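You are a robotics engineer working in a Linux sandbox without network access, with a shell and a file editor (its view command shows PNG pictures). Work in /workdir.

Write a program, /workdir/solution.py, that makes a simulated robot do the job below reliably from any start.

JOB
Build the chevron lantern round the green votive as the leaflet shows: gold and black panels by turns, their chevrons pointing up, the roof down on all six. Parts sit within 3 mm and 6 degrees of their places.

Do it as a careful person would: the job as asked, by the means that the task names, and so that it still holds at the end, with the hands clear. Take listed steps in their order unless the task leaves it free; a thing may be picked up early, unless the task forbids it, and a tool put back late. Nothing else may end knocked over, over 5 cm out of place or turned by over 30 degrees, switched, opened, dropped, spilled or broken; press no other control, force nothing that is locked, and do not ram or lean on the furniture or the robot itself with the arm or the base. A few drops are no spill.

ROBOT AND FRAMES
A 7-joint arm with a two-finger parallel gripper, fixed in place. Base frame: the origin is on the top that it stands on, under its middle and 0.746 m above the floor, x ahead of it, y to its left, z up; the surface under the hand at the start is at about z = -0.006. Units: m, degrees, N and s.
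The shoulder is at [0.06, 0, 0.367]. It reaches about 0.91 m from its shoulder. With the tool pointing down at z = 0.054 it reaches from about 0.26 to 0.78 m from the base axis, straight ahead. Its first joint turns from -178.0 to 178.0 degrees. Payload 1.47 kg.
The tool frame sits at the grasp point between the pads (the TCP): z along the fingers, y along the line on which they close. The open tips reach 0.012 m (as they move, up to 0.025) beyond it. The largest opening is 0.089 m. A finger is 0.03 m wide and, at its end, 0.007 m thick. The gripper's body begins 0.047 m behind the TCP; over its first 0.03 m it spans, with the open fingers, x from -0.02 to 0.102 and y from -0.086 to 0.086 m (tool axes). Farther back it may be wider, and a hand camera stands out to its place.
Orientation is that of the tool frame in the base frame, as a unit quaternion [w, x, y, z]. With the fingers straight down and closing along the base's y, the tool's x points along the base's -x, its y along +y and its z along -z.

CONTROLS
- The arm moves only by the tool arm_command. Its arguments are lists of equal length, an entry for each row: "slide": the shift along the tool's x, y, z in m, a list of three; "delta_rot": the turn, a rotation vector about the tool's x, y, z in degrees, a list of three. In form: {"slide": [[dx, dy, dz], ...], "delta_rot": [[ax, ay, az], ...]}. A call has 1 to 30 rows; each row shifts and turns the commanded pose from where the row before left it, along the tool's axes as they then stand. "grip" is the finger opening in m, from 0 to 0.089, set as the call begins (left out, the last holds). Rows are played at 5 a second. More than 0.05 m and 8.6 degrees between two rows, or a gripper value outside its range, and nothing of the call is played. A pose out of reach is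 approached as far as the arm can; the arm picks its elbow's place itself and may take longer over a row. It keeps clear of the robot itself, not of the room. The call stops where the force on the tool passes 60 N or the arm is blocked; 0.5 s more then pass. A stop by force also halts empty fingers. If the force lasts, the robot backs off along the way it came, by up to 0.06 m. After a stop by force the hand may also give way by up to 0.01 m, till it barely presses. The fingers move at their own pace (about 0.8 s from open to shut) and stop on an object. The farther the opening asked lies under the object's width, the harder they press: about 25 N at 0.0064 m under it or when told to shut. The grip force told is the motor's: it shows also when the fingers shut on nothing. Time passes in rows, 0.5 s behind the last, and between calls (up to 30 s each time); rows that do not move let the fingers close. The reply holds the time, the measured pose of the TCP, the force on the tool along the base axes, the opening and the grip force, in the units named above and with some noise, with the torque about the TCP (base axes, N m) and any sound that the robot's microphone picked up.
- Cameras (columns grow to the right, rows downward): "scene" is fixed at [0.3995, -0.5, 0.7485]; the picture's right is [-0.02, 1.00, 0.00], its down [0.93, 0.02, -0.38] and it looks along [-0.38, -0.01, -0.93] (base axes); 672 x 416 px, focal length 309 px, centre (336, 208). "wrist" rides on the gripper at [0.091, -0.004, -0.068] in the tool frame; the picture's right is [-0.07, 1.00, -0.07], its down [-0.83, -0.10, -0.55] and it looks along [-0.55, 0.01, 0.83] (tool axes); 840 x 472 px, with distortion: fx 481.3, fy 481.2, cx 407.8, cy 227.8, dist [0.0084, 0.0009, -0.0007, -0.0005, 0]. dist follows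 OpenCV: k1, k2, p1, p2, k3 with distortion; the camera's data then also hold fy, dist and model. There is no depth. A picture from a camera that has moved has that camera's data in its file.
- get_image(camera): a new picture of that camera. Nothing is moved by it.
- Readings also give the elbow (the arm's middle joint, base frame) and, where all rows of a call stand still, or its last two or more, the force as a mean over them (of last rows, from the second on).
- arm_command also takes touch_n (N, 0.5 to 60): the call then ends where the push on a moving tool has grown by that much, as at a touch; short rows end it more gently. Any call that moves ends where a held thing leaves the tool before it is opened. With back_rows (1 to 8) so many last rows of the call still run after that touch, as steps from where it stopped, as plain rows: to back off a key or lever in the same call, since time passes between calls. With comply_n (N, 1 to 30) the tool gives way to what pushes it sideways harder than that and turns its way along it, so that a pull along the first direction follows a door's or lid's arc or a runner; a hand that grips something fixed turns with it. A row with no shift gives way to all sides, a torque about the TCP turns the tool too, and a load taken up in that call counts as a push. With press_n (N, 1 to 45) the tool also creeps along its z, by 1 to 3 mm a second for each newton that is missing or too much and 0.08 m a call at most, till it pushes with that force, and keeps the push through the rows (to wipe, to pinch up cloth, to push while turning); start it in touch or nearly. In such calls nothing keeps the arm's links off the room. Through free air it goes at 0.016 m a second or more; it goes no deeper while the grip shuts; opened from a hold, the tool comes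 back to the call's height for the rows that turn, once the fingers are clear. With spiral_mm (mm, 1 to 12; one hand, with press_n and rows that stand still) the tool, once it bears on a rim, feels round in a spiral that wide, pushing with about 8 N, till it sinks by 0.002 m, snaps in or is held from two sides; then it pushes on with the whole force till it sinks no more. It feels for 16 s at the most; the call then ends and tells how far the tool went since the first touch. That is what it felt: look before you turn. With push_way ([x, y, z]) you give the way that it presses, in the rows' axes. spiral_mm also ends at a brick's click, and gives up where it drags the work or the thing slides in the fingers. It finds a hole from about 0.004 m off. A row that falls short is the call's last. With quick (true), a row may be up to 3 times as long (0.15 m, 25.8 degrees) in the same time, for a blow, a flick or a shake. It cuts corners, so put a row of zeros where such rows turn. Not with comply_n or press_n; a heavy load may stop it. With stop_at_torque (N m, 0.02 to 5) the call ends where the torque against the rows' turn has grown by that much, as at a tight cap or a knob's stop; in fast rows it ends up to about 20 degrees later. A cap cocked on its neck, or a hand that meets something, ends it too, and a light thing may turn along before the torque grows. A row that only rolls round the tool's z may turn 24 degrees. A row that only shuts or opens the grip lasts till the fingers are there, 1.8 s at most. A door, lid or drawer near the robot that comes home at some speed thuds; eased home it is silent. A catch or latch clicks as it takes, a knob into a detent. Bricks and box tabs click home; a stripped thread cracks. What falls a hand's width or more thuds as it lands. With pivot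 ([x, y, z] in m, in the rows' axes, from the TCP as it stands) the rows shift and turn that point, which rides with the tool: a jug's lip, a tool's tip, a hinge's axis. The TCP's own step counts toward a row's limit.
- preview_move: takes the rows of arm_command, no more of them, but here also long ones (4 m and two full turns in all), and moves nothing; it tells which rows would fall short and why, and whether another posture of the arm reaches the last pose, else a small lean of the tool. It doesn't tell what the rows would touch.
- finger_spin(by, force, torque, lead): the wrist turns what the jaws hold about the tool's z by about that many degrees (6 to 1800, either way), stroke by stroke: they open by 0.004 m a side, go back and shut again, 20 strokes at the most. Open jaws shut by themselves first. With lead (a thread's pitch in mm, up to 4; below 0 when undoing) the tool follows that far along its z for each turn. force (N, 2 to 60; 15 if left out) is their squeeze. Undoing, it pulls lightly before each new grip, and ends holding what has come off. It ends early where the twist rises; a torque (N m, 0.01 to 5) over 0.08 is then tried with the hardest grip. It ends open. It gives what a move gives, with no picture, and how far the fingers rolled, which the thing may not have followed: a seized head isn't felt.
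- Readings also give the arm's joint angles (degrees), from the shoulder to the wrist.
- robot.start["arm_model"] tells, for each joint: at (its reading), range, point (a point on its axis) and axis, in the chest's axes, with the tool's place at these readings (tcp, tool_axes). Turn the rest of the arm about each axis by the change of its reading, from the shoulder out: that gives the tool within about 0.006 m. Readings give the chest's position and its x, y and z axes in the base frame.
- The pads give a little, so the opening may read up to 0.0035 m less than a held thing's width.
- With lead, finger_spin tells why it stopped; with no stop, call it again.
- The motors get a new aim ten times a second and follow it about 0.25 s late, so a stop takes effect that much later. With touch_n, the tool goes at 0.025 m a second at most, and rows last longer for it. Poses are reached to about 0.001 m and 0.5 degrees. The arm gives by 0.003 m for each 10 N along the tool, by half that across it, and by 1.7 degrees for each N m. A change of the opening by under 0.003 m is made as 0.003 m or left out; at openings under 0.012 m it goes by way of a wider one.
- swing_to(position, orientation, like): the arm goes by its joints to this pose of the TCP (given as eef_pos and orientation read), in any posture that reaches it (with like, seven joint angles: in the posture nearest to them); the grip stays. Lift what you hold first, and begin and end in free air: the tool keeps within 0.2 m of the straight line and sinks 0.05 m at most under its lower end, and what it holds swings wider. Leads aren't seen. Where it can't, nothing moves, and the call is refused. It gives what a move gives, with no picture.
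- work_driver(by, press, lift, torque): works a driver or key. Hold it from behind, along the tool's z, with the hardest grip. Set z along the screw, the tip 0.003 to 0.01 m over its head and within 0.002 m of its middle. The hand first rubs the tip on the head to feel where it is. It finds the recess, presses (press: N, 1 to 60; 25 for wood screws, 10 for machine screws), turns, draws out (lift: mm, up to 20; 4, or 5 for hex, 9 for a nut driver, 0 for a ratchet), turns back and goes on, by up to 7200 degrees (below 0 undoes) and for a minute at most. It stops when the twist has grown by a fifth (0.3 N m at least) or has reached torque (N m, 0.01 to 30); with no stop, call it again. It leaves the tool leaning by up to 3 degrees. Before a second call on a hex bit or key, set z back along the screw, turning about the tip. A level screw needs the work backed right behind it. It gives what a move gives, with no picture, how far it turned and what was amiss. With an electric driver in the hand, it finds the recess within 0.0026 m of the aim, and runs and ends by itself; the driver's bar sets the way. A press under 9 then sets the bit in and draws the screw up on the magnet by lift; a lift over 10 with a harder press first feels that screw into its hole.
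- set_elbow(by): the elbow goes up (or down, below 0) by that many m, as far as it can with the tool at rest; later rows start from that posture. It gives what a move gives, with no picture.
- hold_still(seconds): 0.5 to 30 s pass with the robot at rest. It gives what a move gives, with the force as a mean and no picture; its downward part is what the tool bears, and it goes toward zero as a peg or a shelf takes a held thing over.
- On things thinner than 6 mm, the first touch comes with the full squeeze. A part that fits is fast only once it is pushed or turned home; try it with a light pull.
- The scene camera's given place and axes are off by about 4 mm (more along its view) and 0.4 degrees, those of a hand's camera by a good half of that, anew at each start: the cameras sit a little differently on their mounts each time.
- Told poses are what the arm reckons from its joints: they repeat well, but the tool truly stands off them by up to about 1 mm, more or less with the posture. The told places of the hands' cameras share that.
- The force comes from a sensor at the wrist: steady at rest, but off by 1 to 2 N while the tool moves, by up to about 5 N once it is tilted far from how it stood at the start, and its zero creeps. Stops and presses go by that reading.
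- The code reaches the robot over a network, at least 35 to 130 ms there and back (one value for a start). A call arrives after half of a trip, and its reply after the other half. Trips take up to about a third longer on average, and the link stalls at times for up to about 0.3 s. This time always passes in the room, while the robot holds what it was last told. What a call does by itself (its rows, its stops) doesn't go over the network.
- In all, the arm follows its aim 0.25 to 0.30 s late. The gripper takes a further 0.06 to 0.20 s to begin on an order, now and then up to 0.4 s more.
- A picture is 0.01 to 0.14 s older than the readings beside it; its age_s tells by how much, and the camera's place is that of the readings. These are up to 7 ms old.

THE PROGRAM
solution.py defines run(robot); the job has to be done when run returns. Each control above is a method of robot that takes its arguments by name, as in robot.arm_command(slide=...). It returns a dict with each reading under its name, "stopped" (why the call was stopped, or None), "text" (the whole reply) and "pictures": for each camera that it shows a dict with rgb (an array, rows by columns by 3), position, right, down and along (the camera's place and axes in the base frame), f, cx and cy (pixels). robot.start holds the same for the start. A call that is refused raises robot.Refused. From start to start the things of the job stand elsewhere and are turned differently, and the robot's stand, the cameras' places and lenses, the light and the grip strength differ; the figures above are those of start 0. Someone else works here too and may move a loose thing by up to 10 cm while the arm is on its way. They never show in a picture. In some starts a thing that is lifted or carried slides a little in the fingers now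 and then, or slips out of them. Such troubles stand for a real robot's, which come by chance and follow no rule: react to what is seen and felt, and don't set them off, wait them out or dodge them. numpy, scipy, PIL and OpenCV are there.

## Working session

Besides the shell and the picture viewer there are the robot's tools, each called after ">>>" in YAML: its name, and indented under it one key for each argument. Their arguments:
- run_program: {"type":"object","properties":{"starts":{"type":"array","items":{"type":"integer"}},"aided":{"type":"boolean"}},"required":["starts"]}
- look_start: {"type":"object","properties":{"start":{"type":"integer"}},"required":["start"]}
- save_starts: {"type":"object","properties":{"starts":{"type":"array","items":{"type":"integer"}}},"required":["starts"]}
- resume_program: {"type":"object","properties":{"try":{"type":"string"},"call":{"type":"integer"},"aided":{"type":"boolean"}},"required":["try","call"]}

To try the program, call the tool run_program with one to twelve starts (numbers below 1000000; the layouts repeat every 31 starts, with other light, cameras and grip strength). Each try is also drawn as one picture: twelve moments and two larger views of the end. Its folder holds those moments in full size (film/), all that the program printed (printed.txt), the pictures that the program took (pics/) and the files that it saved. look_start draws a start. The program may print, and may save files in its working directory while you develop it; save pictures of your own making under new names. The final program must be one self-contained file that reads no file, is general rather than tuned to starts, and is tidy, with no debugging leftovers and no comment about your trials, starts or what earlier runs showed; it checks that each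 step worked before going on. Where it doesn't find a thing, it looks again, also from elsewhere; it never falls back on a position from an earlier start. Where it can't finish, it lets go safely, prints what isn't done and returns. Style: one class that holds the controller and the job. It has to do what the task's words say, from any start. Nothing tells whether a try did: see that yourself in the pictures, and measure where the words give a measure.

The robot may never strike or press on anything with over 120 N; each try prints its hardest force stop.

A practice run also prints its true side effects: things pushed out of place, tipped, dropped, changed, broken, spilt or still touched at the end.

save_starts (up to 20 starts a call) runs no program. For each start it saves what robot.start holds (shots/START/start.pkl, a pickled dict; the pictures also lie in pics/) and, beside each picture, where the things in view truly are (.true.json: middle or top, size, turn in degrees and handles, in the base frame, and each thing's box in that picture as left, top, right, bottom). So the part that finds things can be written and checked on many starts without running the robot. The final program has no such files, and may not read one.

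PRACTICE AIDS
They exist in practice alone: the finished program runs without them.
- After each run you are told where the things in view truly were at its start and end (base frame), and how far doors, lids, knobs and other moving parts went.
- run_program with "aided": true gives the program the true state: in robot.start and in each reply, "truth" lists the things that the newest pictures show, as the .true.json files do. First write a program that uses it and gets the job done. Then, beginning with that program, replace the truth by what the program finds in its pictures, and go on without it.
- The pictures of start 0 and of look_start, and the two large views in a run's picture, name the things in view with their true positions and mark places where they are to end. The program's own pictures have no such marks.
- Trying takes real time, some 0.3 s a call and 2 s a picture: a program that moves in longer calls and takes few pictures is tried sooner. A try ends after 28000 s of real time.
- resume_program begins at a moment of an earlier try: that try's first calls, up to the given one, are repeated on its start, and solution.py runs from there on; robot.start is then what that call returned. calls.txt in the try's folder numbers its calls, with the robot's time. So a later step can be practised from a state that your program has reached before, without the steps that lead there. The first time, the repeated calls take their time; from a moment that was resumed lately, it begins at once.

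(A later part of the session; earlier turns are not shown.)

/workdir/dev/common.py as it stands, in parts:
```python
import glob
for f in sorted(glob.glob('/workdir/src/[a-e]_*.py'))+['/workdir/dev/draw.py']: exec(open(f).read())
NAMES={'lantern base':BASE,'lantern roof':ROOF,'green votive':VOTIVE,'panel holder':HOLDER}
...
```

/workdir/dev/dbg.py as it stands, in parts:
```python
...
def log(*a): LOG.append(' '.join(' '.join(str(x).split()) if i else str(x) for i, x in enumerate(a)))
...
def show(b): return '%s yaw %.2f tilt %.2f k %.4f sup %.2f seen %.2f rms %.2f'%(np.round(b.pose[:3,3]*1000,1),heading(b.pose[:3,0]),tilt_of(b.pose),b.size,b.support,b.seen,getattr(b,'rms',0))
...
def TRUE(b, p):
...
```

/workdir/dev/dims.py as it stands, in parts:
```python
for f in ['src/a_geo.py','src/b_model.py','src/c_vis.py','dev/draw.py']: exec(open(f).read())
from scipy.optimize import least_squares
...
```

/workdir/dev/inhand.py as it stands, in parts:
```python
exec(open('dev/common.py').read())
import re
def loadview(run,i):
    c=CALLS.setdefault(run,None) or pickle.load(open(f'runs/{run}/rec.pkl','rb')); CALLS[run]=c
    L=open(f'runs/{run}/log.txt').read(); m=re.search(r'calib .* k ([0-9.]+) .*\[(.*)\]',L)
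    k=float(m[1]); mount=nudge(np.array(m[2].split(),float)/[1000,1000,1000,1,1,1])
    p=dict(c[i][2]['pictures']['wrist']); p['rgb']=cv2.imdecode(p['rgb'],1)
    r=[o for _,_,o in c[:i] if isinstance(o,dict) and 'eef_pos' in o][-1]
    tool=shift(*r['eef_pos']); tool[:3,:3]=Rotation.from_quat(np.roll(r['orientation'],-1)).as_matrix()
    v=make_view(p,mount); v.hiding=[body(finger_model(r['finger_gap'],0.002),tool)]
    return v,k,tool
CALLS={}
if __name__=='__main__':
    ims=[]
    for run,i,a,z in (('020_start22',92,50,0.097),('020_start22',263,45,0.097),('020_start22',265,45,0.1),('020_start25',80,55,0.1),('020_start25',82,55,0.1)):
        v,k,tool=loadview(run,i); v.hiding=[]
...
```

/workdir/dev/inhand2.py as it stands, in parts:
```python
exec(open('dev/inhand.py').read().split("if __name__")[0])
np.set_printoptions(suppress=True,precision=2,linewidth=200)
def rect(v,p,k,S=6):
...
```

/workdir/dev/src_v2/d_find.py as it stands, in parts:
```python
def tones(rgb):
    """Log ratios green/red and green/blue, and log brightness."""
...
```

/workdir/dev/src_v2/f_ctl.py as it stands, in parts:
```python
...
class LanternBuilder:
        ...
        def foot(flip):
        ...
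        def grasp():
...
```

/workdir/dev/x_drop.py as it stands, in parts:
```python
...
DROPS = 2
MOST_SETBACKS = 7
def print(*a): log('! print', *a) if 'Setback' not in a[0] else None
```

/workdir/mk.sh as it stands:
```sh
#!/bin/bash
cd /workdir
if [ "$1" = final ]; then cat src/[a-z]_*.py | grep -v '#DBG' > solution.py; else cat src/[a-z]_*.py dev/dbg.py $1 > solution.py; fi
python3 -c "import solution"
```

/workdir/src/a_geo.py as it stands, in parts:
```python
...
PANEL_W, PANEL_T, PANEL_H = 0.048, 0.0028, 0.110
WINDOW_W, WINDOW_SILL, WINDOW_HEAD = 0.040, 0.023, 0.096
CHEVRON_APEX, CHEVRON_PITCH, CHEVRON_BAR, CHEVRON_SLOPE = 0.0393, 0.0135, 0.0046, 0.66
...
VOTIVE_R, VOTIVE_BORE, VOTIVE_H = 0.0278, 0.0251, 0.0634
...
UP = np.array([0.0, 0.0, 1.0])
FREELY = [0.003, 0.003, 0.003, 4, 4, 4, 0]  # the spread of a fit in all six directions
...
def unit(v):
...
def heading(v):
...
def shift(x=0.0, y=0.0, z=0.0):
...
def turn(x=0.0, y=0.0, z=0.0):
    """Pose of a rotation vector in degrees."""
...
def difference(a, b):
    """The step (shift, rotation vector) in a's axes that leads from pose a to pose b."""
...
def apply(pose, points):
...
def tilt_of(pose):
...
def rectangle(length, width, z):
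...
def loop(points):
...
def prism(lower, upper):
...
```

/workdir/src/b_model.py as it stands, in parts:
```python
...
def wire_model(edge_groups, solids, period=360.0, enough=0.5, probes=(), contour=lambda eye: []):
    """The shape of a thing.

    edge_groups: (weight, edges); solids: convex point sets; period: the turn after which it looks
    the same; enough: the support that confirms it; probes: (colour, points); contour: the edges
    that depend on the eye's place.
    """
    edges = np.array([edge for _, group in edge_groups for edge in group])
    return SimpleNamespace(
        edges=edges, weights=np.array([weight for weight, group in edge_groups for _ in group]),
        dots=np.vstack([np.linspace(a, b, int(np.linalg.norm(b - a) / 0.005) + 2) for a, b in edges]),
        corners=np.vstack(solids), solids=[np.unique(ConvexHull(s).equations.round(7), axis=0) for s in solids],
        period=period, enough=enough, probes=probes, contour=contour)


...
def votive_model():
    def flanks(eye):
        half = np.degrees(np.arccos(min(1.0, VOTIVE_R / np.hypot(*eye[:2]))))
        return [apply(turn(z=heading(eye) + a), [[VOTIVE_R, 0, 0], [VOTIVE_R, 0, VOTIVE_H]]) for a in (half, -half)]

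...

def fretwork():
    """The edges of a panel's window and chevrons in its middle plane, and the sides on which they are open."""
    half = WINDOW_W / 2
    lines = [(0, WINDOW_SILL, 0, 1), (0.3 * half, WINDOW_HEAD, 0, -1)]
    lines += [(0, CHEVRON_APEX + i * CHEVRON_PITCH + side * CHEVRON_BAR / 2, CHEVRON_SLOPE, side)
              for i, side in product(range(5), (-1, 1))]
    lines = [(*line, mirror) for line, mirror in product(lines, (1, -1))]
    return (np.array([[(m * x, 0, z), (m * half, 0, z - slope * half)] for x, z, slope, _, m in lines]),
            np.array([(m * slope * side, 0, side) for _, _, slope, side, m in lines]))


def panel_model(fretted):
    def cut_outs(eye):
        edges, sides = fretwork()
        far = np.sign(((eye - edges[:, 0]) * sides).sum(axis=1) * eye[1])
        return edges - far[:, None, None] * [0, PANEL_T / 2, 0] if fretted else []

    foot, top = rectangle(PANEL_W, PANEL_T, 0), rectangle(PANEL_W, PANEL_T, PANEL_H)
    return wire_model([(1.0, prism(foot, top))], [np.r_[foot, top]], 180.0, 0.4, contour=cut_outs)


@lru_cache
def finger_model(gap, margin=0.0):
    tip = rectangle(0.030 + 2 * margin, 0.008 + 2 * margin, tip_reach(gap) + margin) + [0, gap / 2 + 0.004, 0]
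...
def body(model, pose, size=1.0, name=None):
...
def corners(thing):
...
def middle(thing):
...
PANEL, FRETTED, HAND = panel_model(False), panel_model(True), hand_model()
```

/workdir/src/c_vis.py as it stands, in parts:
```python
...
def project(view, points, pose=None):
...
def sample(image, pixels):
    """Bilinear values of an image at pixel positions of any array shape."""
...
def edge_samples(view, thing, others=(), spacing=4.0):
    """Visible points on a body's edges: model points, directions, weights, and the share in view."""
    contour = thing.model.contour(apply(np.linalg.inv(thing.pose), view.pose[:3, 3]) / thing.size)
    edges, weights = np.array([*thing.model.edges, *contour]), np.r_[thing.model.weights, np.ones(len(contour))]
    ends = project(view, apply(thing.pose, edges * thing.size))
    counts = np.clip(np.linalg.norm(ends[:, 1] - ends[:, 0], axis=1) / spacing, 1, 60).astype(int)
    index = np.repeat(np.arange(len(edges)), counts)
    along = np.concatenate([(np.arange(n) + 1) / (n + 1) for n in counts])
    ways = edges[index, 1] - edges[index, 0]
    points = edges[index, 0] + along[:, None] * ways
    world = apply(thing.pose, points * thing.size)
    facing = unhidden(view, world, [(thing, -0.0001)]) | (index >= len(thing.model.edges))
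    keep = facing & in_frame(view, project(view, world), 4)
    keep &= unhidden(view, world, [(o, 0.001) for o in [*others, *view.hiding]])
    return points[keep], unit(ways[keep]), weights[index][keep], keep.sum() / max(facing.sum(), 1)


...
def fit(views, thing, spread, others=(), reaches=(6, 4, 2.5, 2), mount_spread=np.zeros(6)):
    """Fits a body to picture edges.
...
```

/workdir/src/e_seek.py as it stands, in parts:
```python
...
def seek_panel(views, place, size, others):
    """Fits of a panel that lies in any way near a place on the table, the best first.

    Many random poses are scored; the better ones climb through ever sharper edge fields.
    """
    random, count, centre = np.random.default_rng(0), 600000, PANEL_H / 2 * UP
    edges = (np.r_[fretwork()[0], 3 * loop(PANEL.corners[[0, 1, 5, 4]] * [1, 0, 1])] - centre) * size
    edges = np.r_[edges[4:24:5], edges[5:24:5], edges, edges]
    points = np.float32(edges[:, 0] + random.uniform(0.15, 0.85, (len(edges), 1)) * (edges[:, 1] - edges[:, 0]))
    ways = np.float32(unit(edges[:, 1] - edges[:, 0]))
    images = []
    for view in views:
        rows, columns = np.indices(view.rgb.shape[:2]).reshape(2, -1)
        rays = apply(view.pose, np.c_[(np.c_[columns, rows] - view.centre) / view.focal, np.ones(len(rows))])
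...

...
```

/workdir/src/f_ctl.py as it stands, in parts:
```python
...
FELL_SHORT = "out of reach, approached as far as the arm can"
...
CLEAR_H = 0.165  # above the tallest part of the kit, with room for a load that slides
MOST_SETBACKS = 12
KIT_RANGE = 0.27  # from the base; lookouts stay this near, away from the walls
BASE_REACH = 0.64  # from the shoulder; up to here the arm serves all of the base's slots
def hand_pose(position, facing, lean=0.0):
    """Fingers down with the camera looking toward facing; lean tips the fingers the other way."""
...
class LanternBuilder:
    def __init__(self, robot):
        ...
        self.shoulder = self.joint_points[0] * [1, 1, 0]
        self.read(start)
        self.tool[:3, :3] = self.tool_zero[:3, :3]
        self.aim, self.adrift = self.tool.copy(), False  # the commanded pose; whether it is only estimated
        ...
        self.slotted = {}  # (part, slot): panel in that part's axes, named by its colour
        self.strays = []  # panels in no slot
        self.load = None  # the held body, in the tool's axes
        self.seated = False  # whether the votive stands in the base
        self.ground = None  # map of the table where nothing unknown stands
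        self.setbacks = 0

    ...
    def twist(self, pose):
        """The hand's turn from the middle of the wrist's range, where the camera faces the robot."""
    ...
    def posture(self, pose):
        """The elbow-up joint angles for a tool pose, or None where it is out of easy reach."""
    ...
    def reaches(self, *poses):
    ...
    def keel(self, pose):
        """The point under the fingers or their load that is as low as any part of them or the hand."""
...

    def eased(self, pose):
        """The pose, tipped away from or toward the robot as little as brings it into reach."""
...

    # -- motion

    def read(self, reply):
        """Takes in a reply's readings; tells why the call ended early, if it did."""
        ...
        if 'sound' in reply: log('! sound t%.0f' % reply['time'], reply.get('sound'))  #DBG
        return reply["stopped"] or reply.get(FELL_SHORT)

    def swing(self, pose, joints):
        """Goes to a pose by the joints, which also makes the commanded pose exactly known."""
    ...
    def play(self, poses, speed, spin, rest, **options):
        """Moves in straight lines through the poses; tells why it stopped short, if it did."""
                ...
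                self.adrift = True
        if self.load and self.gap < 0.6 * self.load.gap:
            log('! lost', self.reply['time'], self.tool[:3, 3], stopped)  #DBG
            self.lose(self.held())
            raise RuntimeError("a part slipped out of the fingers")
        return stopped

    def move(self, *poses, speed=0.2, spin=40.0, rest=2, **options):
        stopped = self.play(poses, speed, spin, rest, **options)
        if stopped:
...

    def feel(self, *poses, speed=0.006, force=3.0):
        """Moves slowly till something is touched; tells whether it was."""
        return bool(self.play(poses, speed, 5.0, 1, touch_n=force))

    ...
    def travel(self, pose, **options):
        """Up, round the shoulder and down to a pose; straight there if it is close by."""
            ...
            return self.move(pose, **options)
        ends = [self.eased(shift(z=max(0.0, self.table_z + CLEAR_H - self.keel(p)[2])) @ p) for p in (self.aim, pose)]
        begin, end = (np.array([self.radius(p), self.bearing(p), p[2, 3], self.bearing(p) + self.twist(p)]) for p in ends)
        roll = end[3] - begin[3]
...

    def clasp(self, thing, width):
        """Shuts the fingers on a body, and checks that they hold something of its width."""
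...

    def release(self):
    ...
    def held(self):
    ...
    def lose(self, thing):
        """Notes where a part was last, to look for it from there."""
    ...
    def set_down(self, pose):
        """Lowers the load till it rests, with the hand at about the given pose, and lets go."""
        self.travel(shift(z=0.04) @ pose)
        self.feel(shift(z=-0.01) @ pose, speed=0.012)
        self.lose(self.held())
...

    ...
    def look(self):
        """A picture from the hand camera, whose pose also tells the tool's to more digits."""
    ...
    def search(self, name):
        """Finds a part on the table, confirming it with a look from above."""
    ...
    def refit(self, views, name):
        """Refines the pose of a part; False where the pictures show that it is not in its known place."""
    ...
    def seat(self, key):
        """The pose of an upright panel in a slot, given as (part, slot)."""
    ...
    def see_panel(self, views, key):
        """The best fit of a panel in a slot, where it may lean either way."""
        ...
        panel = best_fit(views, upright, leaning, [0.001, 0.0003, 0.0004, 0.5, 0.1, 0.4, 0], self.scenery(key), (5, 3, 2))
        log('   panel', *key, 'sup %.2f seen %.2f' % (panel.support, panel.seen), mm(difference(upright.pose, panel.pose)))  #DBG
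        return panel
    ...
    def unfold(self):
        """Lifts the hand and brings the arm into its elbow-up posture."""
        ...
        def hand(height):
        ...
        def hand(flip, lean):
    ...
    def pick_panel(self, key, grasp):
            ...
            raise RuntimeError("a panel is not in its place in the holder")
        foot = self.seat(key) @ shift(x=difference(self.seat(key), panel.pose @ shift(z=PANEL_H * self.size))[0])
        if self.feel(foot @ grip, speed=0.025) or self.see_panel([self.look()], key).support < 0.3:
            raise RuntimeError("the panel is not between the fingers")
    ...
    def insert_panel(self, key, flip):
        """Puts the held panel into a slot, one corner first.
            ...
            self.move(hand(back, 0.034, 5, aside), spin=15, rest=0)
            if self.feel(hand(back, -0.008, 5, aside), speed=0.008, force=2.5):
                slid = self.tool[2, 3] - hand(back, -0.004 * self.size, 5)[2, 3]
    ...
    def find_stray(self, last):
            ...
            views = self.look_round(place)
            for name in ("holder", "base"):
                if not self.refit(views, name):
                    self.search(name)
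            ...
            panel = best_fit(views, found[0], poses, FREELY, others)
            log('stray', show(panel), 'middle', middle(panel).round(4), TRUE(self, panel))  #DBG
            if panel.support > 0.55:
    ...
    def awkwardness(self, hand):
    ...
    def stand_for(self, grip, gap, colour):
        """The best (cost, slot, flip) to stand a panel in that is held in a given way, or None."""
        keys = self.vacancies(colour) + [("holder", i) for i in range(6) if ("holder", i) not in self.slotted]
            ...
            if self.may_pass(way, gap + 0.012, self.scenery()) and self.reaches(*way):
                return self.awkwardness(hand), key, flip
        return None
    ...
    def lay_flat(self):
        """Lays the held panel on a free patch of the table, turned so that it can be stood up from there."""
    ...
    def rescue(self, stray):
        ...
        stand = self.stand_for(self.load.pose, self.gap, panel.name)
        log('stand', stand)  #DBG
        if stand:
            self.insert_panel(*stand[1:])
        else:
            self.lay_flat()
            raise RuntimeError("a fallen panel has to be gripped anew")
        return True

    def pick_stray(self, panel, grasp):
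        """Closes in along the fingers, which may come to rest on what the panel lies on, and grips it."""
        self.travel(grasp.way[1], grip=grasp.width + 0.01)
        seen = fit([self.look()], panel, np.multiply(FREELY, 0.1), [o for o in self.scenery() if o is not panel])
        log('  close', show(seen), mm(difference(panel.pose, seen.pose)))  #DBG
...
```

```bash
cd /workdir && mkdir -p dev/src_v3 && cp src/* dev/src_v3/ && python3 - <<'E'
import re
p='src/b_model.py'; s=open(p).read()
s=s.replace('''the same; enough: the support that confirms it; probes: (colour, points); contour: the edges
    that depend on the eye's place.''','''the same; enough: the support that confirms it; probes: (colour, points); contour: the
    (weight, edge) pairs that depend on the eye's place.''')
s=s.replace('''        return [apply(turn(z=heading(eye) + a), [[VOTIVE_R, 0, 0], [VOTIVE_R, 0, VOTIVE_H]]) for a in (half, -half)]''',
'''        return [(1.0, apply(turn(z=heading(eye) + a), [foot[0], top[0]])) for a in (half, -half)]''')
a=s.index('def fretwork'); b=s.index('@lru_cache')
s=s[:a]+'''def fretwork():
    """The edges of a panel's chevrons, window and outline in its middle plane, and the sides on which they are open."""
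    half, rim = WINDOW_W / 2, PANEL_W / 2
    bars = [(CHEVRON_APEX + i * CHEVRON_PITCH + side * CHEVRON_BAR / 2, side) for i, side in product(range(5), (-1, 1))]
    lines = [((0, z), (half, z - CHEVRON_SLOPE * half), (CHEVRON_SLOPE * side, side)) for z, side in bars]
    lines += [((0, WINDOW_SILL), (half, WINDOW_SILL), (0, 1)), ((0.3 * half, WINDOW_HEAD), (half, WINDOW_HEAD), (0, -1)),
              ((0, 0), (rim, 0), (0, -1)), ((0, PANEL_H), (rim, PANEL_H), (0, 1)), ((rim, 0), (rim, PANEL_H), (1, 0))]
    lines = np.array([[(mirror * x, 0, z) for x, z in line] for line, mirror in product(lines, (1, -1))])
    return lines[:, :2], unit(lines[:, 2])


def panel_model(fretted):
    def silhouette(eye):
        """An edge counts less where its cut face shows beside it."""
        slant = ((eye - edges[:, 0]) * sides).sum(axis=1) / (abs(eye[1]) + 1e-9)
        offsets = np.sign(slant * eye[1])[:, None, None] * [0, PANEL_T / 2, 0]
        return list(zip(np.interp(slant, (0, 0.3), (1.0, 0.15)), edges - offsets)) if fretted else []

    (edges, sides), foot, top = fretwork(), rectangle(PANEL_W, PANEL_T, 0), rectangle(PANEL_W, PANEL_T, PANEL_H)
    return wire_model([(0.0 if fretted else 1.0, prism(foot, top))], [np.r_[foot, top]], 180.0, 0.4, contour=silhouette)


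'''+s[b:]
open(p,'w').write(s)
p='src/c_vis.py'; s=open(p).read()
s=s.replace('''    edges, weights = np.array([*thing.model.edges, *contour]), np.r_[thing.model.weights, np.ones(len(contour))]
''','''    weights, edges = map(np.array, zip(*zip(thing.model.weights, thing.model.edges), *contour))
''')
open(p,'w').write(s)
p='src/e_seek.py'; s=open(p).read()
s=s.replace('''    edges = (np.r_[fretwork()[0], 3 * loop(PANEL.corners[[0, 1, 5, 4]] * [1, 0, 1])] - centre) * size
    edges = np.r_[edges[4:24:5], edges[5:24:5], edges, edges]
''','''    edges = (fretwork()[0] - centre) * size
    edges = np.r_[edges[0:20:5], edges[1:20:5], edges, edges, edges[-6:], edges[-2:], edges[-2:], edges[-2:]]
''')
open(p,'w').write(s)
E
cat > dev/roll.py <<'E'
import sys
src=open('dev/common.py').read()
if len(sys.argv)>1: src=src.replace('/workdir/src/','/workdir/dev/src_v3/')
exec(src); exec(open('dev/inhand.py').read().split("if __name__")[0].split('\n',1)[1])
np.set_printoptions(suppress=True,precision=2,linewidth=200)
for run in ('020_start22','020_start23','020_start25','020_start26'):
    L=open(f'runs/{run}/log.txt').read().split('\n'); tz=float(re.search(r'calib \[([^]]*)\]','\n'.join(L))[1].split()[2])
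    ids=[]
    for l in L:
        if l.startswith('#'): ids.append(int(l[1:].split()[0]))
        m=re.match(r'stray \[([^]]*)\] yaw (\S+) tilt (\S+) .* middle \[([^]]*)\].*tilt (\d+)',l)
        if m:
            V=[loadview(run,i) for i in ids[-5:]]; k=V[0][1]; V=[v[0] for v in V]
            p=np.array(m[1].split(),float)/1000; z=unit(np.array(m[4].split(),float)-p); x=apply(turn(z=float(m[2])),[1,0,0]); y=unit(np.cross(z,x))
            P=shift(*p); P[:3,:3]=np.c_[np.cross(y,z),y,z]
            f=fit(V,body(FRETTED,P@turn(z=2),k),FREELY); f=fit(V,f,FREELY)
            print(run,ids[-1],'true tilt',m[5],'sup %.2f'%f.support,'tilt %.2f roll %.2f'%(tilt_of(f.pose),np.degrees(np.arcsin(f.pose[2,0]))),'height %.2f'%(middle(f)[2]*1000-tz))
E
python3 dev/roll.py old; echo; python3 dev/roll.py
```

```text
020_start22 85 true tilt 103 sup 0.88 tilt 102.87 roll 0.64 height 15.87
020_start22 172 true tilt 90 sup 0.79 tilt 88.65 roll 1.29 height 1.93
020_start22 188 true tilt 90 sup 0.78 tilt 89.62 roll 0.32 height 1.87
020_start22 204 true tilt 90 sup 0.79 tilt 89.55 roll -0.04 height 1.80
020_start22 230 true tilt 90 sup 0.77 tilt 89.63 roll 0.15 height 1.65
020_start22 254 true tilt 90 sup 0.78 tilt 89.49 roll 0.28 height 1.44
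020_start23 75 true tilt 102 sup 0.89 tilt 101.94 roll 2.16 height 13.48
020_start23 99 true tilt 90 sup 0.89 tilt 89.11 roll -0.10 height 1.74
020_start23 155 true tilt 17 sup 0.75 tilt 17.10 roll 17.10 height 60.11
020_start25 52 true tilt 90 sup 0.90 tilt 90.11 roll -0.64 height 2.92
020_start25 71 true tilt 90 sup 0.85 tilt 90.03 roll 0.60 height 3.58
020_start25 125 true tilt 90 sup 0.79 tilt 90.02 roll 0.32 height 2.08
020_start25 143 true tilt 90 sup 0.85 tilt 90.81 roll -1.41 height 3.54
020_start25 161 true tilt 90 sup 0.84 tilt 90.53 roll 1.82 height 3.59
020_start25 179 true tilt 90 sup 0.85 tilt 90.30 roll -3.13 height 3.68
020_start26 101 true tilt 90 sup 0.76 tilt 89.52 roll 0.29 height 24.12
020_start26 127 true tilt 90 sup 0.73 tilt 89.45 roll -0.25 height 24.00
020_start26 153 true tilt 90 sup 0.81 tilt 89.64 roll 0.11 height 24.05
020_start26 179 true tilt 90 sup 0.75 tilt 89.62 roll 0.42 height 1.57

020_start22 85 true tilt 103 sup 0.91 tilt 102.24 roll 1.68 height 15.43
020_start22 172 true tilt 90 sup 0.85 tilt 88.50 roll 0.57 height 2.16
020_start22 188 true tilt 90 sup 0.84 tilt 89.12 roll -0.18 height 2.26
020_start22 204 true tilt 90 sup 0.84 tilt 89.23 roll -0.27 height 2.09
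020_start22 230 true tilt 90 sup 0.84 tilt 89.10 roll -0.39 height 1.95
020_start22 254 true tilt 90 sup 0.83 tilt 89.32 roll 0.41 height 1.69
020_start23 75 true tilt 102 sup 0.90 tilt 101.26 roll 3.02 height 13.15
020_start23 99 true tilt 90 sup 0.90 tilt 89.13 roll 0.65 height 1.79
020_start23 155 true tilt 17 sup 0.76 tilt 17.22 roll 17.22 height 60.34
020_start25 52 true tilt 90 sup 0.90 tilt 89.89 roll -0.88 height 2.87
020_start25 71 true tilt 90 sup 0.85 tilt 89.96 roll 1.20 height 3.63
020_start25 125 true tilt 90 sup 0.75 tilt 89.79 roll 0.70 height 2.04
020_start25 143 true tilt 90 sup 0.84 tilt 89.20 roll -3.66 height 3.88
020_start25 161 true tilt 90 sup 0.86 tilt 89.04 roll 1.22 height 3.55
020_start25 179 true tilt 90 sup 0.88 tilt 89.14 roll -2.22 height 3.73
020_start26 101 true tilt 90 sup 0.77 tilt 89.52 roll 1.50 height 24.40
020_start26 127 true tilt 90 sup 0.74 tilt 88.96 roll -0.26 height 24.08
020_start26 153 true tilt 90 sup 0.81 tilt 89.49 roll 0.95 height 24.22
020_start26 179 true tilt 90 sup 0.81 tilt 89.27 roll 2.14 height 2.02
```

```bash
cd /workdir && cat > dev/roll2.py <<'E'
exec(open('dev/inhand2.py').read().split("if __name__=='__main__':\n  ims")[0])
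rows=[]
for run,want in (('020_start25',143),('020_start26',179)):
    L=open(f'runs/{run}/log.txt').read().split('\n'); ids=[]
    for l in L:
        if l.startswith('#'): ids.append(int(l[1:].split()[0]))
        m=re.match(r'stray \[([^]]*)\] yaw (\S+) tilt (\S+) .* middle \[([^]]*)\].*tilt (\d+)',l)
        if m and ids[-1]==want:
            V=[loadview(run,i) for i in ids[-5:]]; k=V[0][1]; V=[v[0] for v in V]
            p=np.array(m[1].split(),float)/1000; z=unit(np.array(m[4].split(),float)-p); x=apply(turn(z=float(m[2])),[1,0,0]); y=unit(np.cross(z,x))
            P=shift(*p); P[:3,:3]=np.c_[np.cross(y,z),y,z]
            f=fit(V,body(FRETTED,P@turn(z=2),k),FREELY); f=fit(V,f,FREELY)
            rows.append(np.hstack([rect(v,f.pose,k,4) for v in V]))
cv2.imwrite('tmp/p.png',np.vstack(rows))
E
python3 dev/roll2.py
```

```text
(no output)
```

View /workdir/tmp/p.png

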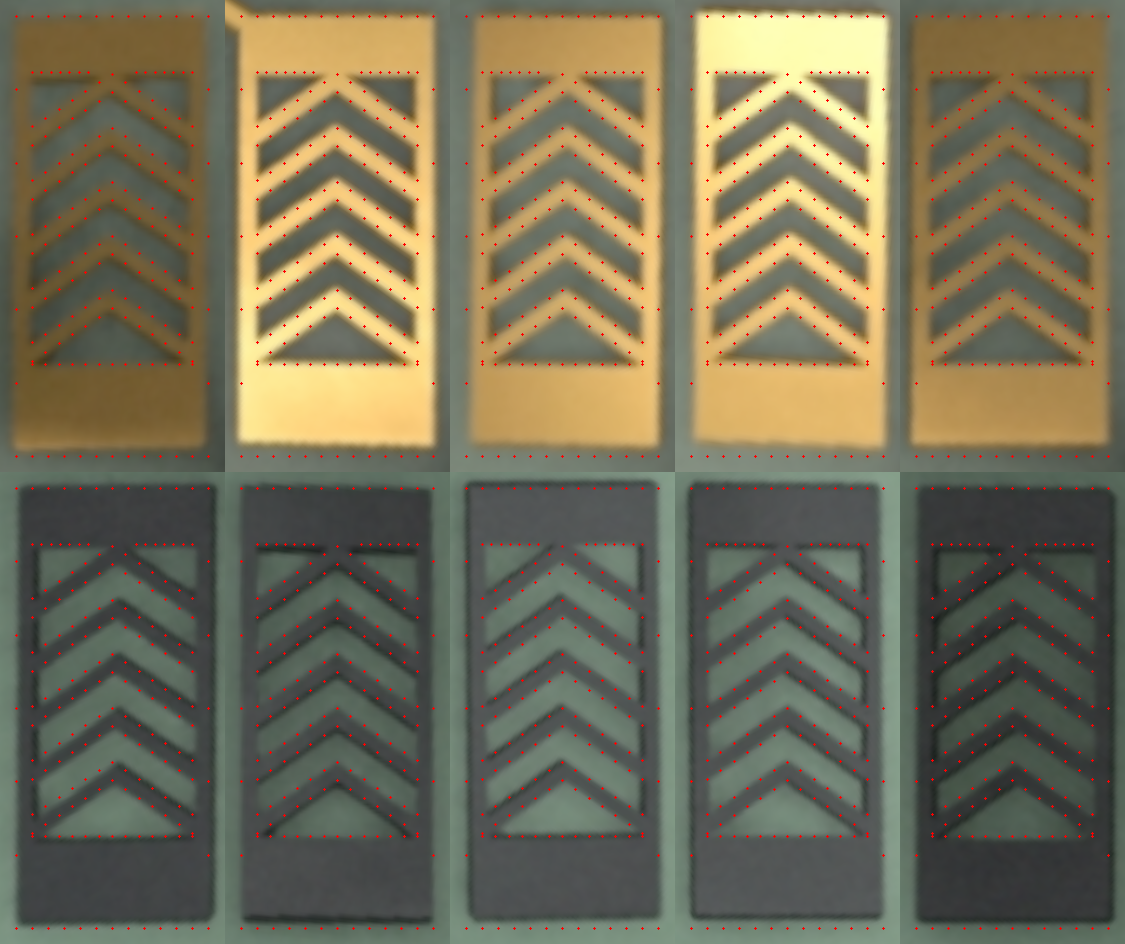

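```bash
cd /workdir && cat > dev/roll3.py <<'E'
exec(open('dev/inhand2.py').read().split("if __name__=='__main__':\n  ims")[0])
def strays(run):
    L=open(f'runs/{run}/log.txt').read().split('\n'); ids=[]; tz=float(re.search(r'calib \[([^]]*)\]','\n'.join(L))[1].split()[2])/1000
    for l in L:
        if l.startswith('#'): ids.append(int(l[1:].split()[0]))
        m=re.match(r'stray \[([^]]*)\] yaw (\S+) tilt (\S+) .* middle \[([^]]*)\].*TRUE (.) .*tilt (\d+)',l)
        if m:
            V=[loadview(run,i) for i in ids[-5:]]; k=V[0][1]; V=[v[0] for v in V]
            p=np.array(m[1].split(),float)/1000; z=unit(np.array(m[4].split(),float)-p); x=apply(turn(z=float(m[2])),[1,0,0]); y=unit(np.cross(z,x))
            P=shift(*p); P[:3,:3]=np.c_[np.cross(y,z),y,z]
            yield V,k,P,tz,m[5],int(m[6]),ids[-1]
if __name__=='__main__':
  import copy
  OUT=copy.copy(FRETTED); c=FRETTED.contour; OUT.contour=lambda eye:[(1.0,e) for w,e in c(eye)[-6:]]
  acc={'g':[],'b':[]}
  S=8; x,z=np.meshgrid(np.arange(-28,28.01,1/S)/1000,np.arange(114,-4,-1/S)/1000)
  for run in ('020_start22','020_start23','020_start25','020_start26'):
    for V,k,P,tz,col,tilt,i in strays(run):
        if tilt!=90: continue
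        h=0.0014*k+(0.0216*k if P[2,3]-tz>0.012 else 0); zz=unit(P[:3,2]*[1,1,0]); P[:3,:3]=np.c_[np.cross(UP,zz),UP,zz]; P[2,3]=tz+h
        ks=[]
        for v in V:
            f=fit([v],body(OUT,P@shift(z=0.0018),k),[0.002,0,0.002,0,1,0,0.02],(),(4,3,2))
            if f.seen<0.9 or f.support<0.7: continue
            ks.append(f.size/k)
            im=sample(v.rgb,project(v,apply(f.pose,np.stack([x,0*x+0.0007,z],-1)*f.size)))
            t=tones(im); t=t[...,0]
            a=np.median(t[(np.abs(x)<0.02)&(z>0.004)&(z<0.016)]); b=np.median(t[np.abs(x)>0.027])
            acc[col].append(np.clip((t-b)/(a-b),-0.2,1.2))
        print(run,i,col,np.round(ks,3))
  ims=[np.median(acc[c],axis=0) for c in 'gb']
  for im in ims:
    im=(im+im[:,::-1])/2
    for xx in (0,5,10,15,18):
        p=im[:,(28+xx)*S]; j=np.flatnonzero((p[1:]-0.6)*(p[:-1]-0.6)<0); print(xx,(114-(j+0.5)/S)[::-1].round(1))
    p=im[(114-91)*S]; j=np.flatnonzero((p[1:]-0.6)*(p[:-1]-0.6)<0); print('x',((j+.5)/S-28).round(1))
  cv2.imwrite('tmp/p.png',np.clip(np.hstack(ims)*200+20,0,255).astype(np.uint8))
E
python3 dev/roll3.py
```

```text
020_start22 172 b [1. 1. 1. 1.]
020_start22 188 b [1.   1.   0.99 1.   1.  ]
020_start22 204 b [1. 1. 1. 1. 1.]
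020_start22 230 b [1.   1.   0.99 1.   1.  ]
020_start22 254 b [1.   1.   0.99 1.   1.  ]
020_start23 99 g [0.99 1.   0.99 1.   1.  ]
020_start25 52 g [1.   0.98 0.99 0.98 1.  ]
020_start25 71 g [1.   0.99 1.01 0.98 1.  ]
020_start25 125 g [0.99 1.   0.99]
020_start25 143 g [1.   1.   0.99 1.   0.99]
020_start25 161 g [1.   0.99 0.99 1.  ]
020_start25 179 g [1.   0.99 1.   1.  ]
020_start26 101 b [1. 1. 1. 1.]
020_start26 127 b [1. 1. 1. 1. 1.]
020_start26 153 b [1. 1. 1. 1. 1.]
020_start26 179 b [1. 1. 1. 1. 1.]
0 [ -0.6  21.4  33.4  39.6  47.2  53.3  61.1  67.1  75.2  80.8  89.1 109.9]
5 [ -0.6  21.4  30.7  36.9  44.6  50.8  58.3  64.4  72.6  78.2  86.4 110.1]
10 [ -0.6  21.6  27.1  33.4  41.2  47.2  54.8  61.1  68.8  74.7  82.8  88.7  93.6 110.1]
15 [ -0.6  30.3  37.6  44.1  51.3  57.7  65.3  71.3  79.3  85.2  93.8 109.9]
18 [ -0.6  29.1  35.1  42.9  48.9  56.6  62.8  70.3  76.8  84.3  93.2 109.9]
x [-24.3 -19.4  -7.9   7.9  19.4  24.3]
0 [  0.8  20.4  34.7  38.7  48.4  52.7  62.2  66.4  76.1  80.3  89.4 109.3]
5 [  0.8  20.6  32.1  35.9  45.8  49.8  59.6  63.6  73.4  77.4  86.9 109.3]
10 [  0.9  20.6  28.6  32.3  42.4  46.2  56.1  60.1  69.8  73.9  83.4  87.9  93.9 109.3]
15 [  0.8  20.9  24.8  29.1  38.8  42.8  52.6  56.7  66.4  70.4  79.9  84.6  94.1 109.4]
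18 [  0.9  27.6  36.7  41.2  50.4  55.1  64.2  68.9  77.8  83.1  93.7 109.4]
x [-25.8 -24.3 -19.9  -6.4   6.4  19.9  24.3  25.8]
```

View /workdir/tmp/p.png

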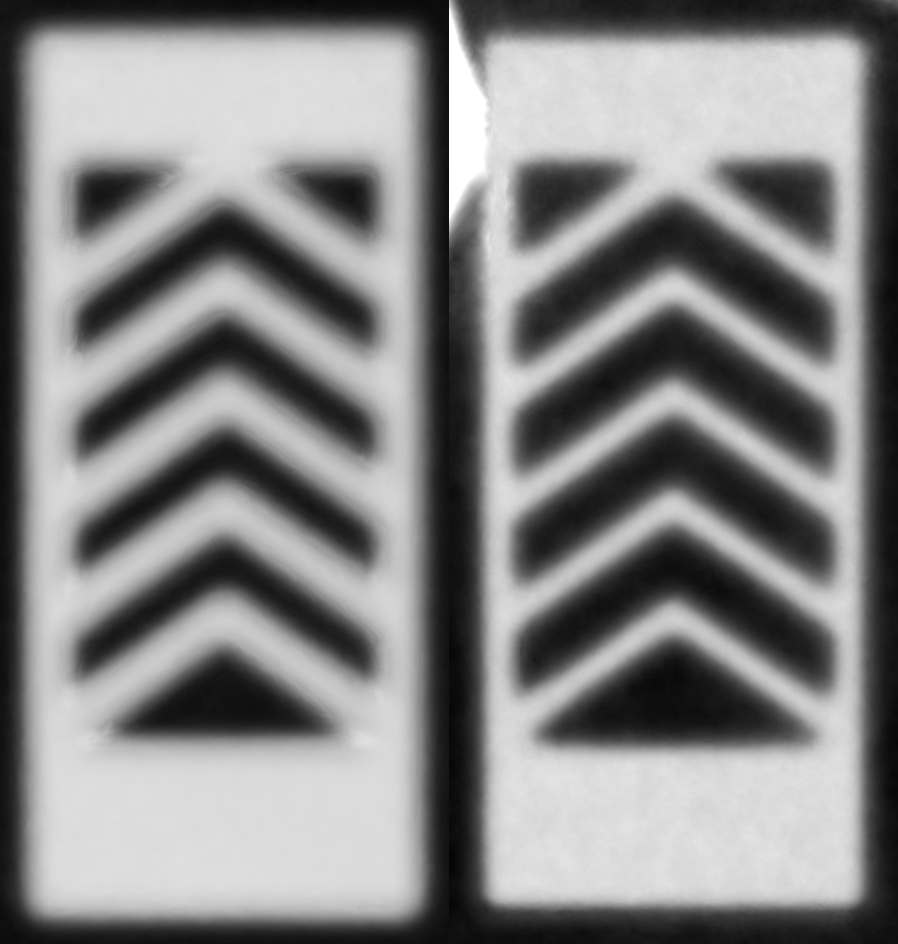

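```bash
cd /workdir && for d in src dev/src_v3; do sed -i 's/^WINDOW_W, WINDOW_SILL, WINDOW_HEAD = .*/WINDOW_W, WINDOW_SILL, WINDOW_HEAD = 0.040, 0.021, 0.094/; s/^CHEVRON_APEX, CHEVRON_PITCH, CHEVRON_BAR, CHEVRON_SLOPE = .*/CHEVRON_APEX, CHEVRON_PITCH, CHEVRON_BAR, CHEVRON_SLOPE = 0.0374, 0.0138, 0.0049, 0.70/' $d/a_geo.py; done; sed -i 's/P@turn(z=2),k)/P@turn(z=2)@shift(z=0.0015),k)/' dev/roll.py; python3 dev/roll.py old | cut -c5- > tmp/a.txt;  python3 dev/roll.py | cut -d' ' -f6- > tmp/b.txt; paste tmp/a.txt tmp/b.txt; python3 dev/inhand2.py
```

```text
start22 85 true tilt 103 sup 0.85 tilt 102.81 roll 1.41 height 15.09	sup 0.91 tilt 103.45 roll 1.77 height 14.90
start22 172 true tilt 90 sup 0.89 tilt 90.19 roll 0.58 height 1.57	sup 0.93 tilt 90.28 roll 0.43 height 1.70
start22 188 true tilt 90 sup 0.90 tilt 90.02 roll -0.07 height 1.69	sup 0.94 tilt 90.02 roll -0.23 height 1.86
start22 204 true tilt 90 sup 0.92 tilt 90.00 roll -0.33 height 1.61	sup 0.95 tilt 90.06 roll -0.26 height 1.80
start22 230 true tilt 90 sup 0.91 tilt 90.11 roll -0.09 height 1.46	sup 0.95 tilt 90.09 roll -0.26 height 1.63
start22 254 true tilt 90 sup 0.94 tilt 90.06 roll -0.07 height 1.18	sup 0.95 tilt 90.17 roll 0.05 height 1.41
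start23 75 true tilt 102 sup 0.88 tilt 102.58 roll 2.03 height 12.63	sup 0.94 tilt 102.53 roll 3.03 height 12.54
start23 99 true tilt 90 sup 0.97 tilt 90.18 roll -0.16 height 1.65	sup 0.99 tilt 90.23 roll 0.43 height 1.60
start23 155 true tilt 17 sup 0.79 tilt 17.08 roll 17.07 height 61.61	sup 0.76 tilt 17.22 roll 17.20 height 62.19
start25 52 true tilt 90 sup 0.93 tilt 90.32 roll -0.68 height 2.75	sup 0.93 tilt 90.40 roll -0.37 height 2.65
start25 71 true tilt 90 sup 0.87 tilt 90.14 roll 0.60 height 3.60	sup 0.85 tilt 90.01 roll 1.19 height 3.36
start25 125 true tilt 90 sup 0.79 tilt 89.91 roll -0.00 height 1.90	sup 0.82 tilt 89.43 roll -0.09 height 1.54
start25 143 true tilt 90 sup 0.88 tilt 90.36 roll 0.80 height 2.98	sup 0.86 tilt 89.69 roll -0.15 height 2.58
start25 161 true tilt 90 sup 0.91 tilt 90.84 roll 1.24 height 3.31	sup 0.89 tilt 89.81 roll -0.66 height 2.64
start25 179 true tilt 90 sup 0.91 tilt 90.77 roll -2.35 height 3.52	sup 0.93 tilt 91.02 roll -1.98 height 3.26
start26 101 true tilt 90 sup 0.84 tilt 89.83 roll 0.22 height 23.89	sup 0.88 tilt 90.09 roll 0.70 height 24.02
start26 127 true tilt 90 sup 0.85 tilt 89.99 roll -0.10 height 23.95	sup 0.87 tilt 90.00 roll -0.31 height 23.98
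start26 153 true tilt 90 sup 0.90 tilt 89.91 roll 0.22 height 23.88	sup 0.93 tilt 90.03 roll 0.50 height 23.98
start26 179 true tilt 90 sup 0.92 tilt 90.10 roll 1.01 height 1.72	sup 0.95 tilt 90.12 roll 1.67 height 1.91
92 0.9176847785534531 0.5790423033990738 [36.02  0.02 55.76] [-131.41    0.04  -89.98]
95 0.9938598451024488 0.377181588632211 [37.31  0.27 54.34] [-129.61    0.06  -89.79]
103 0.9978422438330562 0.40170728890853763 [40.23 -0.42 55.38] [-128.7    -0.08  -89.98]
111 0.9961675628934383 0.35860461997822907 [40.07  0.05 55.53] [-128.83   -0.13  -89.95]
```

```bash
cd /workdir && cat > dev/res.sh <<'E'
#!/bin/bash
# rescue-related log lines
for r in "$@"; do echo "== $r"; awk '/^#/{n=$1; next} /^! setback|^! lost/{on=1} /^pick/{on=0} /^stray|^!|^roof sits/{on=1} on{print n, $0}' runs/$r/log.txt | grep -E '^#[0-9]+ (!|stray|grasp|  touched|clasp|  load|stand|lay| slid| down at|roof sits|REFUSED)|Error' | sed -E 's/ k [0-9.]+//; s/ rms [0-9.]+//; s/(  load|  close|stray|roof sits) \[[^]]*\] yaw [-0-9.]+/\1/; s/(clasp gap [0-9.]+ want [0-9.]+ \[[^]]*\]).*/\1/; s/( down at \[[^]]*\]).*/\1/; s/place_panels //; s/np.float64\([0-9.]*\), //; s/(slid [-0-9.]+) .*/\1/' | cut -c1-150; done
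E
dev/res.sh 020_start26
```

```text
== 020_start26
#84 ! setback t177 practice drop 3
#101 stray tilt 89.13 sup 0.80 seen 0.71 middle [0.4037 0.232 0.0195] TRUE b err [ 1.7 -0. 0.5] tilt 90
#101 ! no grasp
#127 stray tilt 88.19 sup 0.79 seen 0.61 middle [0.4035 0.2315 0.0191] TRUE b err [ 1.5 -0.5 0.1] tilt 90
#127 ! no grasp
#153 stray tilt 89.11 sup 0.82 seen 0.68 middle [0.4037 0.2322 0.0195] TRUE b err [1.7 0.2 0.5] tilt 90
#153 grasp edge lean 9 twist -36 then 80 cost 0.14 [0. 0.017 0.087]
#155   touched 2.4 short [-0.8 0.1 0.9]
#155 clasp gap 0.0485 want 0.0486 [-0.1 -0.2 0.2]
#162   load tilt 89.09 sup 0.88 seen 0.93 [-0.07 -0.28 -0.1 -0.19 -0.03 -0.23]
#162 stand None
#162 lay flat 0 0 0.45 6.715235413476115
#162 ! setback t364 a fallen panel has to be gripped anew
#179 stray tilt 89.65 sup 0.75 seen 1.00 middle [ 0.4513 0.0458 -0.0029] TRUE b err [ 2.3 -0.2 1.1] tilt 90
#179 grasp edge lean 45 twist -0 then 45 cost 1.29 [-0. 0.023 0.07 ]
#181   touched 1.5 short [-1. -0.7 1. ]
#181 clasp gap 0.0485 want 0.0486 [-0.8 -0.5 0. ]
#188   load tilt 88.37 sup 0.84 seen 0.70 [-0.13 0.5 0.11 -1.4 0.09 4.96]
#188 stand (('holder', 4), 180)
#190   load tilt 0.43 sup 0.86 seen 0.70 [ 0.22 0.45 -0.11 0.17 -0.25 0.14]
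#190  slid 3.4
#190  down at [ 1.46 -0.15 12.23 -0.35 2.89 -0.19]
#190 ! insertion failed ('holder', 4) [ 1.63 -0.13 0.43 -0.35 2.89 -0.19]
#198   load tilt 0.24 sup 0.86 seen 0.70 [-0. -0.11 0.01 0.03 -0.04 -0.23]
#198  slid 3.4
#198  down at [ 3.36 0.11 12.28 -0.06 2.59 -0.1 ]
#198 ! insertion failed ('holder', 4) [ 3.52 0.12 0.53 -0.06 2.59 -0.1 ]
#206   load tilt 0.04 sup 0.86 seen 0.70 [ 0.03 0.13 0.01 0.01 -0. 0.26]
#206  slid 3.5
#206  down at [ 2.78 1.38 12.3 -0.28 2.93 0.1 ]
#206 ! insertion failed ('holder', 4) [ 2.96 1.4 0.57 -0.28 2.93 0.1 ]
#214   load tilt 0.21 sup 0.86 seen 0.70 [-0.06 -0.3 0.01 -0.12 0.03 -0.21]
#214  slid 3.3
#214  down at [ 3.83 -1.48 12.55 0.05 2.71 -0.14]
#214 ! insertion failed ('holder', 4) [ 3.98 -1.48 0.66 0.05 2.71 -0.14]
#222   load tilt 0.39 sup 0.86 seen 0.70 [0.06 0.35 0.01 0.13 0. 0.25]
#222  slid 0.1
#222  down at [ 2.27 2.78 15.24 -0.29 4.77 -0.13]
#222 ! insertion failed ('holder', 4) [ 2.28 2.78 0.14 -0.29 4.77 -0.13]
#230   load tilt 0.73 sup 0.85 seen 0.70 [ 0.08 0.51 -0.03 0.8 -0.23 -0.73]
#230  slid 3.3
#230  down at [ 5.52 -2.63 12.47 -0.28 2.55 -0.02]
#230 ! insertion failed ('holder', 4) [ 5.67 -2.61 0.55 -0.28 2.55 -0.02]
#230 ! setback t520 a panel does not go into its slot
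#248 ! setback t552 the arm stopped: row 9 (row 9: joint 6, 7 at its end (1 is at the shoulder); short by 0.003 m and 4.0 degrees)
#248 ! setback t555 the arm stopped: row 2 (row 2: joint 6, 7 at its end (1 is at the shoulder); short by 0.006 m and 7.0 degrees)
#248 ! setback t558 the arm stopped: row 2 (row 2: joint 6, 7 at its end (1 is at the shoulder); short by 0.006 m and 7.0 degrees)
#248 ! setback t561 the arm stopped: row 2 (row 2: joint 6, 7 at its end (1 is at the shoulder); short by 0.006 m and 7.0 degrees)
#248 ! print Not done: setting the panels, putting on the roof
```

```bash
cd /workdir && python3 - <<'E'
p='src/f_ctl.py'; s=open(p).read()
def rep(a,b,n=1):
    global s
    assert s.count(a)==n,(a,s.count(a))
    s=s.replace(a,b)
rep('''        self.read(start)
''','''        self.load = None  # the held body, in the tool's axes
        self.read(start)
''')
rep('''        self.strays = []  # panels in no slot
        self.load = None  # the held body, in the tool's axes
''','''        self.strays = []  # panels in no slot
''')
rep('''        if self.load and self.gap < 0.6 * self.load.gap:
            log('! lost', self.reply['time'], self.tool[:3, 3], stopped)  #DBG
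            self.lose(self.held())
            raise RuntimeError("a part slipped out of the fingers")
''','')
rep('''        return reply["stopped"] or reply.get(FELL_SHORT)
''','''        if self.load and self.gap < 0.6 * self.load.gap:
            log('! lost', self.reply['time'], self.tool[:3, 3], reply["stopped"])  #DBG
            self.aim, self.adrift = self.tool, True
            self.lose(self.held())
            raise RuntimeError("a part slipped out of the fingers")
        return reply["stopped"] or reply.get(FELL_SHORT)
''')
rep('''    # -- motion
''','''    def above(self, pose, height=CLEAR_H):
        """The pose, raised till the hand and its load pass over everything of the kit."""
        return self.eased(shift(z=max(0.0, self.table_z + height - self.keel(pose)[2])) @ pose)

    # -- motion
''')
rep('''        ends = [self.eased(shift(z=max(0.0, self.table_z + CLEAR_H - self.keel(p)[2])) @ p) for p in (self.aim, pose)]
''','''        ends = [self.above(self.aim), self.above(pose)]
''')
rep('''    def clasp(self, thing, width):''','''    def swing_over(self, pose):
        """Gets above a pose by the joints and by way of an upright hand, so that the wrist does not wind up."""
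        upright = [hand_pose(p[:3, 3], heading(p[:3, 1]) - 90) for p in (self.aim, pose)]
        self.play([self.above(self.aim, SWING_H)], 0.15, 40, 0)
        for stop in (self.above(p, SWING_H) for p in (*upright, pose)):
            if self.reaches(stop):
                self.swing(stop, self.posture(stop))

    def clasp(self, thing, width):''')
rep('''MOST_SETBACKS = 12
''','''SWING_H = 0.21  # with room for the sag of a swing
MOST_SETBACKS = 14
''')
rep('''    def feel(self, *poses, speed=0.006, force=3.0):
        """Moves slowly till something is touched; tells whether it was."""
        return bool(self.play(poses, speed, 5.0, 1, touch_n=force))''','''    def feel(self, *poses, speed=0.006, force=3.0, **options):
        """Moves slowly till something is touched; tells whether it was."""
        return bool(self.play(poses, speed, 5.0, 1, touch_n=force, **options))''')
rep('''        self.travel(shift(z=0.04) @ pose)
''','''        self.swing_over(pose)
        self.travel(shift(z=0.04) @ pose)
''')
rep('''        foot = self.seat(key) @ shift(x=difference(self.seat(key), panel.pose @ shift(z=PANEL_H * self.size))[0])
        if self.feel(foot @ grip, speed=0.025) or self.see_panel([self.look()], key).support < 0.3:''',
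'''        along, across = difference(self.seat(key), panel.pose @ shift(z=PANEL_H * self.size))[:2]
        foot, opening = self.seat(key) @ shift(x=along), max(0.02, 2 * abs(across) + 0.009)
        if self.feel(foot @ grip, speed=0.025, grip=opening) or self.see_panel([self.look()], key).support < 0.3:''')
rep('''            if self.feel(hand(back, -0.008, 5, aside), speed=0.008, force=2.5):''','''            if self.feel(hand(back, -0.02, 5, aside), speed=0.008, force=2.5):''')
rep('''            for name in ("holder", "base"):
                if not self.refit(views, name):''','''            for name in ("holder", "base", "roof"):
                if name not in self.parts or not self.refit(views, name):''')
rep('''            log('stray', show(panel)''','''            if corners(panel)[:, 2].max() < self.table_z + 0.008:
                level = shift(*panel.pose[:2, 3], self.table_z + PANEL_T * self.size / 2)
                panel.pose = level @ turn(z=heading(panel.pose[:3, 2]) + 90) @ turn(x=90)
            log('stray', show(panel)''')
rep('''        """The best (cost, slot, flip) to stand a panel in that is held in a given way, or None."""''',
'''        """The best (hand's pose, slot, flip) to stand up a panel that is held in a given way, or None."""''')
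rep('''                return self.awkwardness(hand), key, flip''','''                return hand, key, flip''')
rep('''        log('stand', stand)  #DBG
        if stand:
            self.insert_panel(*stand[1:])
        else:
            self.lay_flat()
            raise RuntimeError("a fallen panel has to be gripped anew")
        return True
''','''        log('stand', stand and (stand[1:], 'lean %.0f twist %.0f' % (180 - tilt_of(stand[0]), self.twist(stand[0])), self.posture(stand[0]).round()))  #DBG
        if not stand:
            self.lay_flat()
            raise RuntimeError("a fallen panel has to be gripped anew")
        self.swing_over(stand[0])
        self.insert_panel(*stand[1:])
        self.unfold()
        return True
''')
rep('''        self.travel(grasp.way[1], grip=grasp.width + 0.01)
''','''        self.swing_over(grasp.way[1])
        self.travel(grasp.way[1], grip=grasp.width + 0.01)
''')
rep('''                self.lose(self.held())
            self.release()

    def attempt''','''                self.lose(self.held())
            self.release()
        with suppress(RuntimeError):
            self.unfold()

    def attempt''')
open(p,'w').write(s)
E
sed -i 's/^MOST_SETBACKS = 7/MOST_SETBACKS = 9/' dev/x_drop.py; ./mk.sh dev/x_drop.py
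```

```text
(no output)
```

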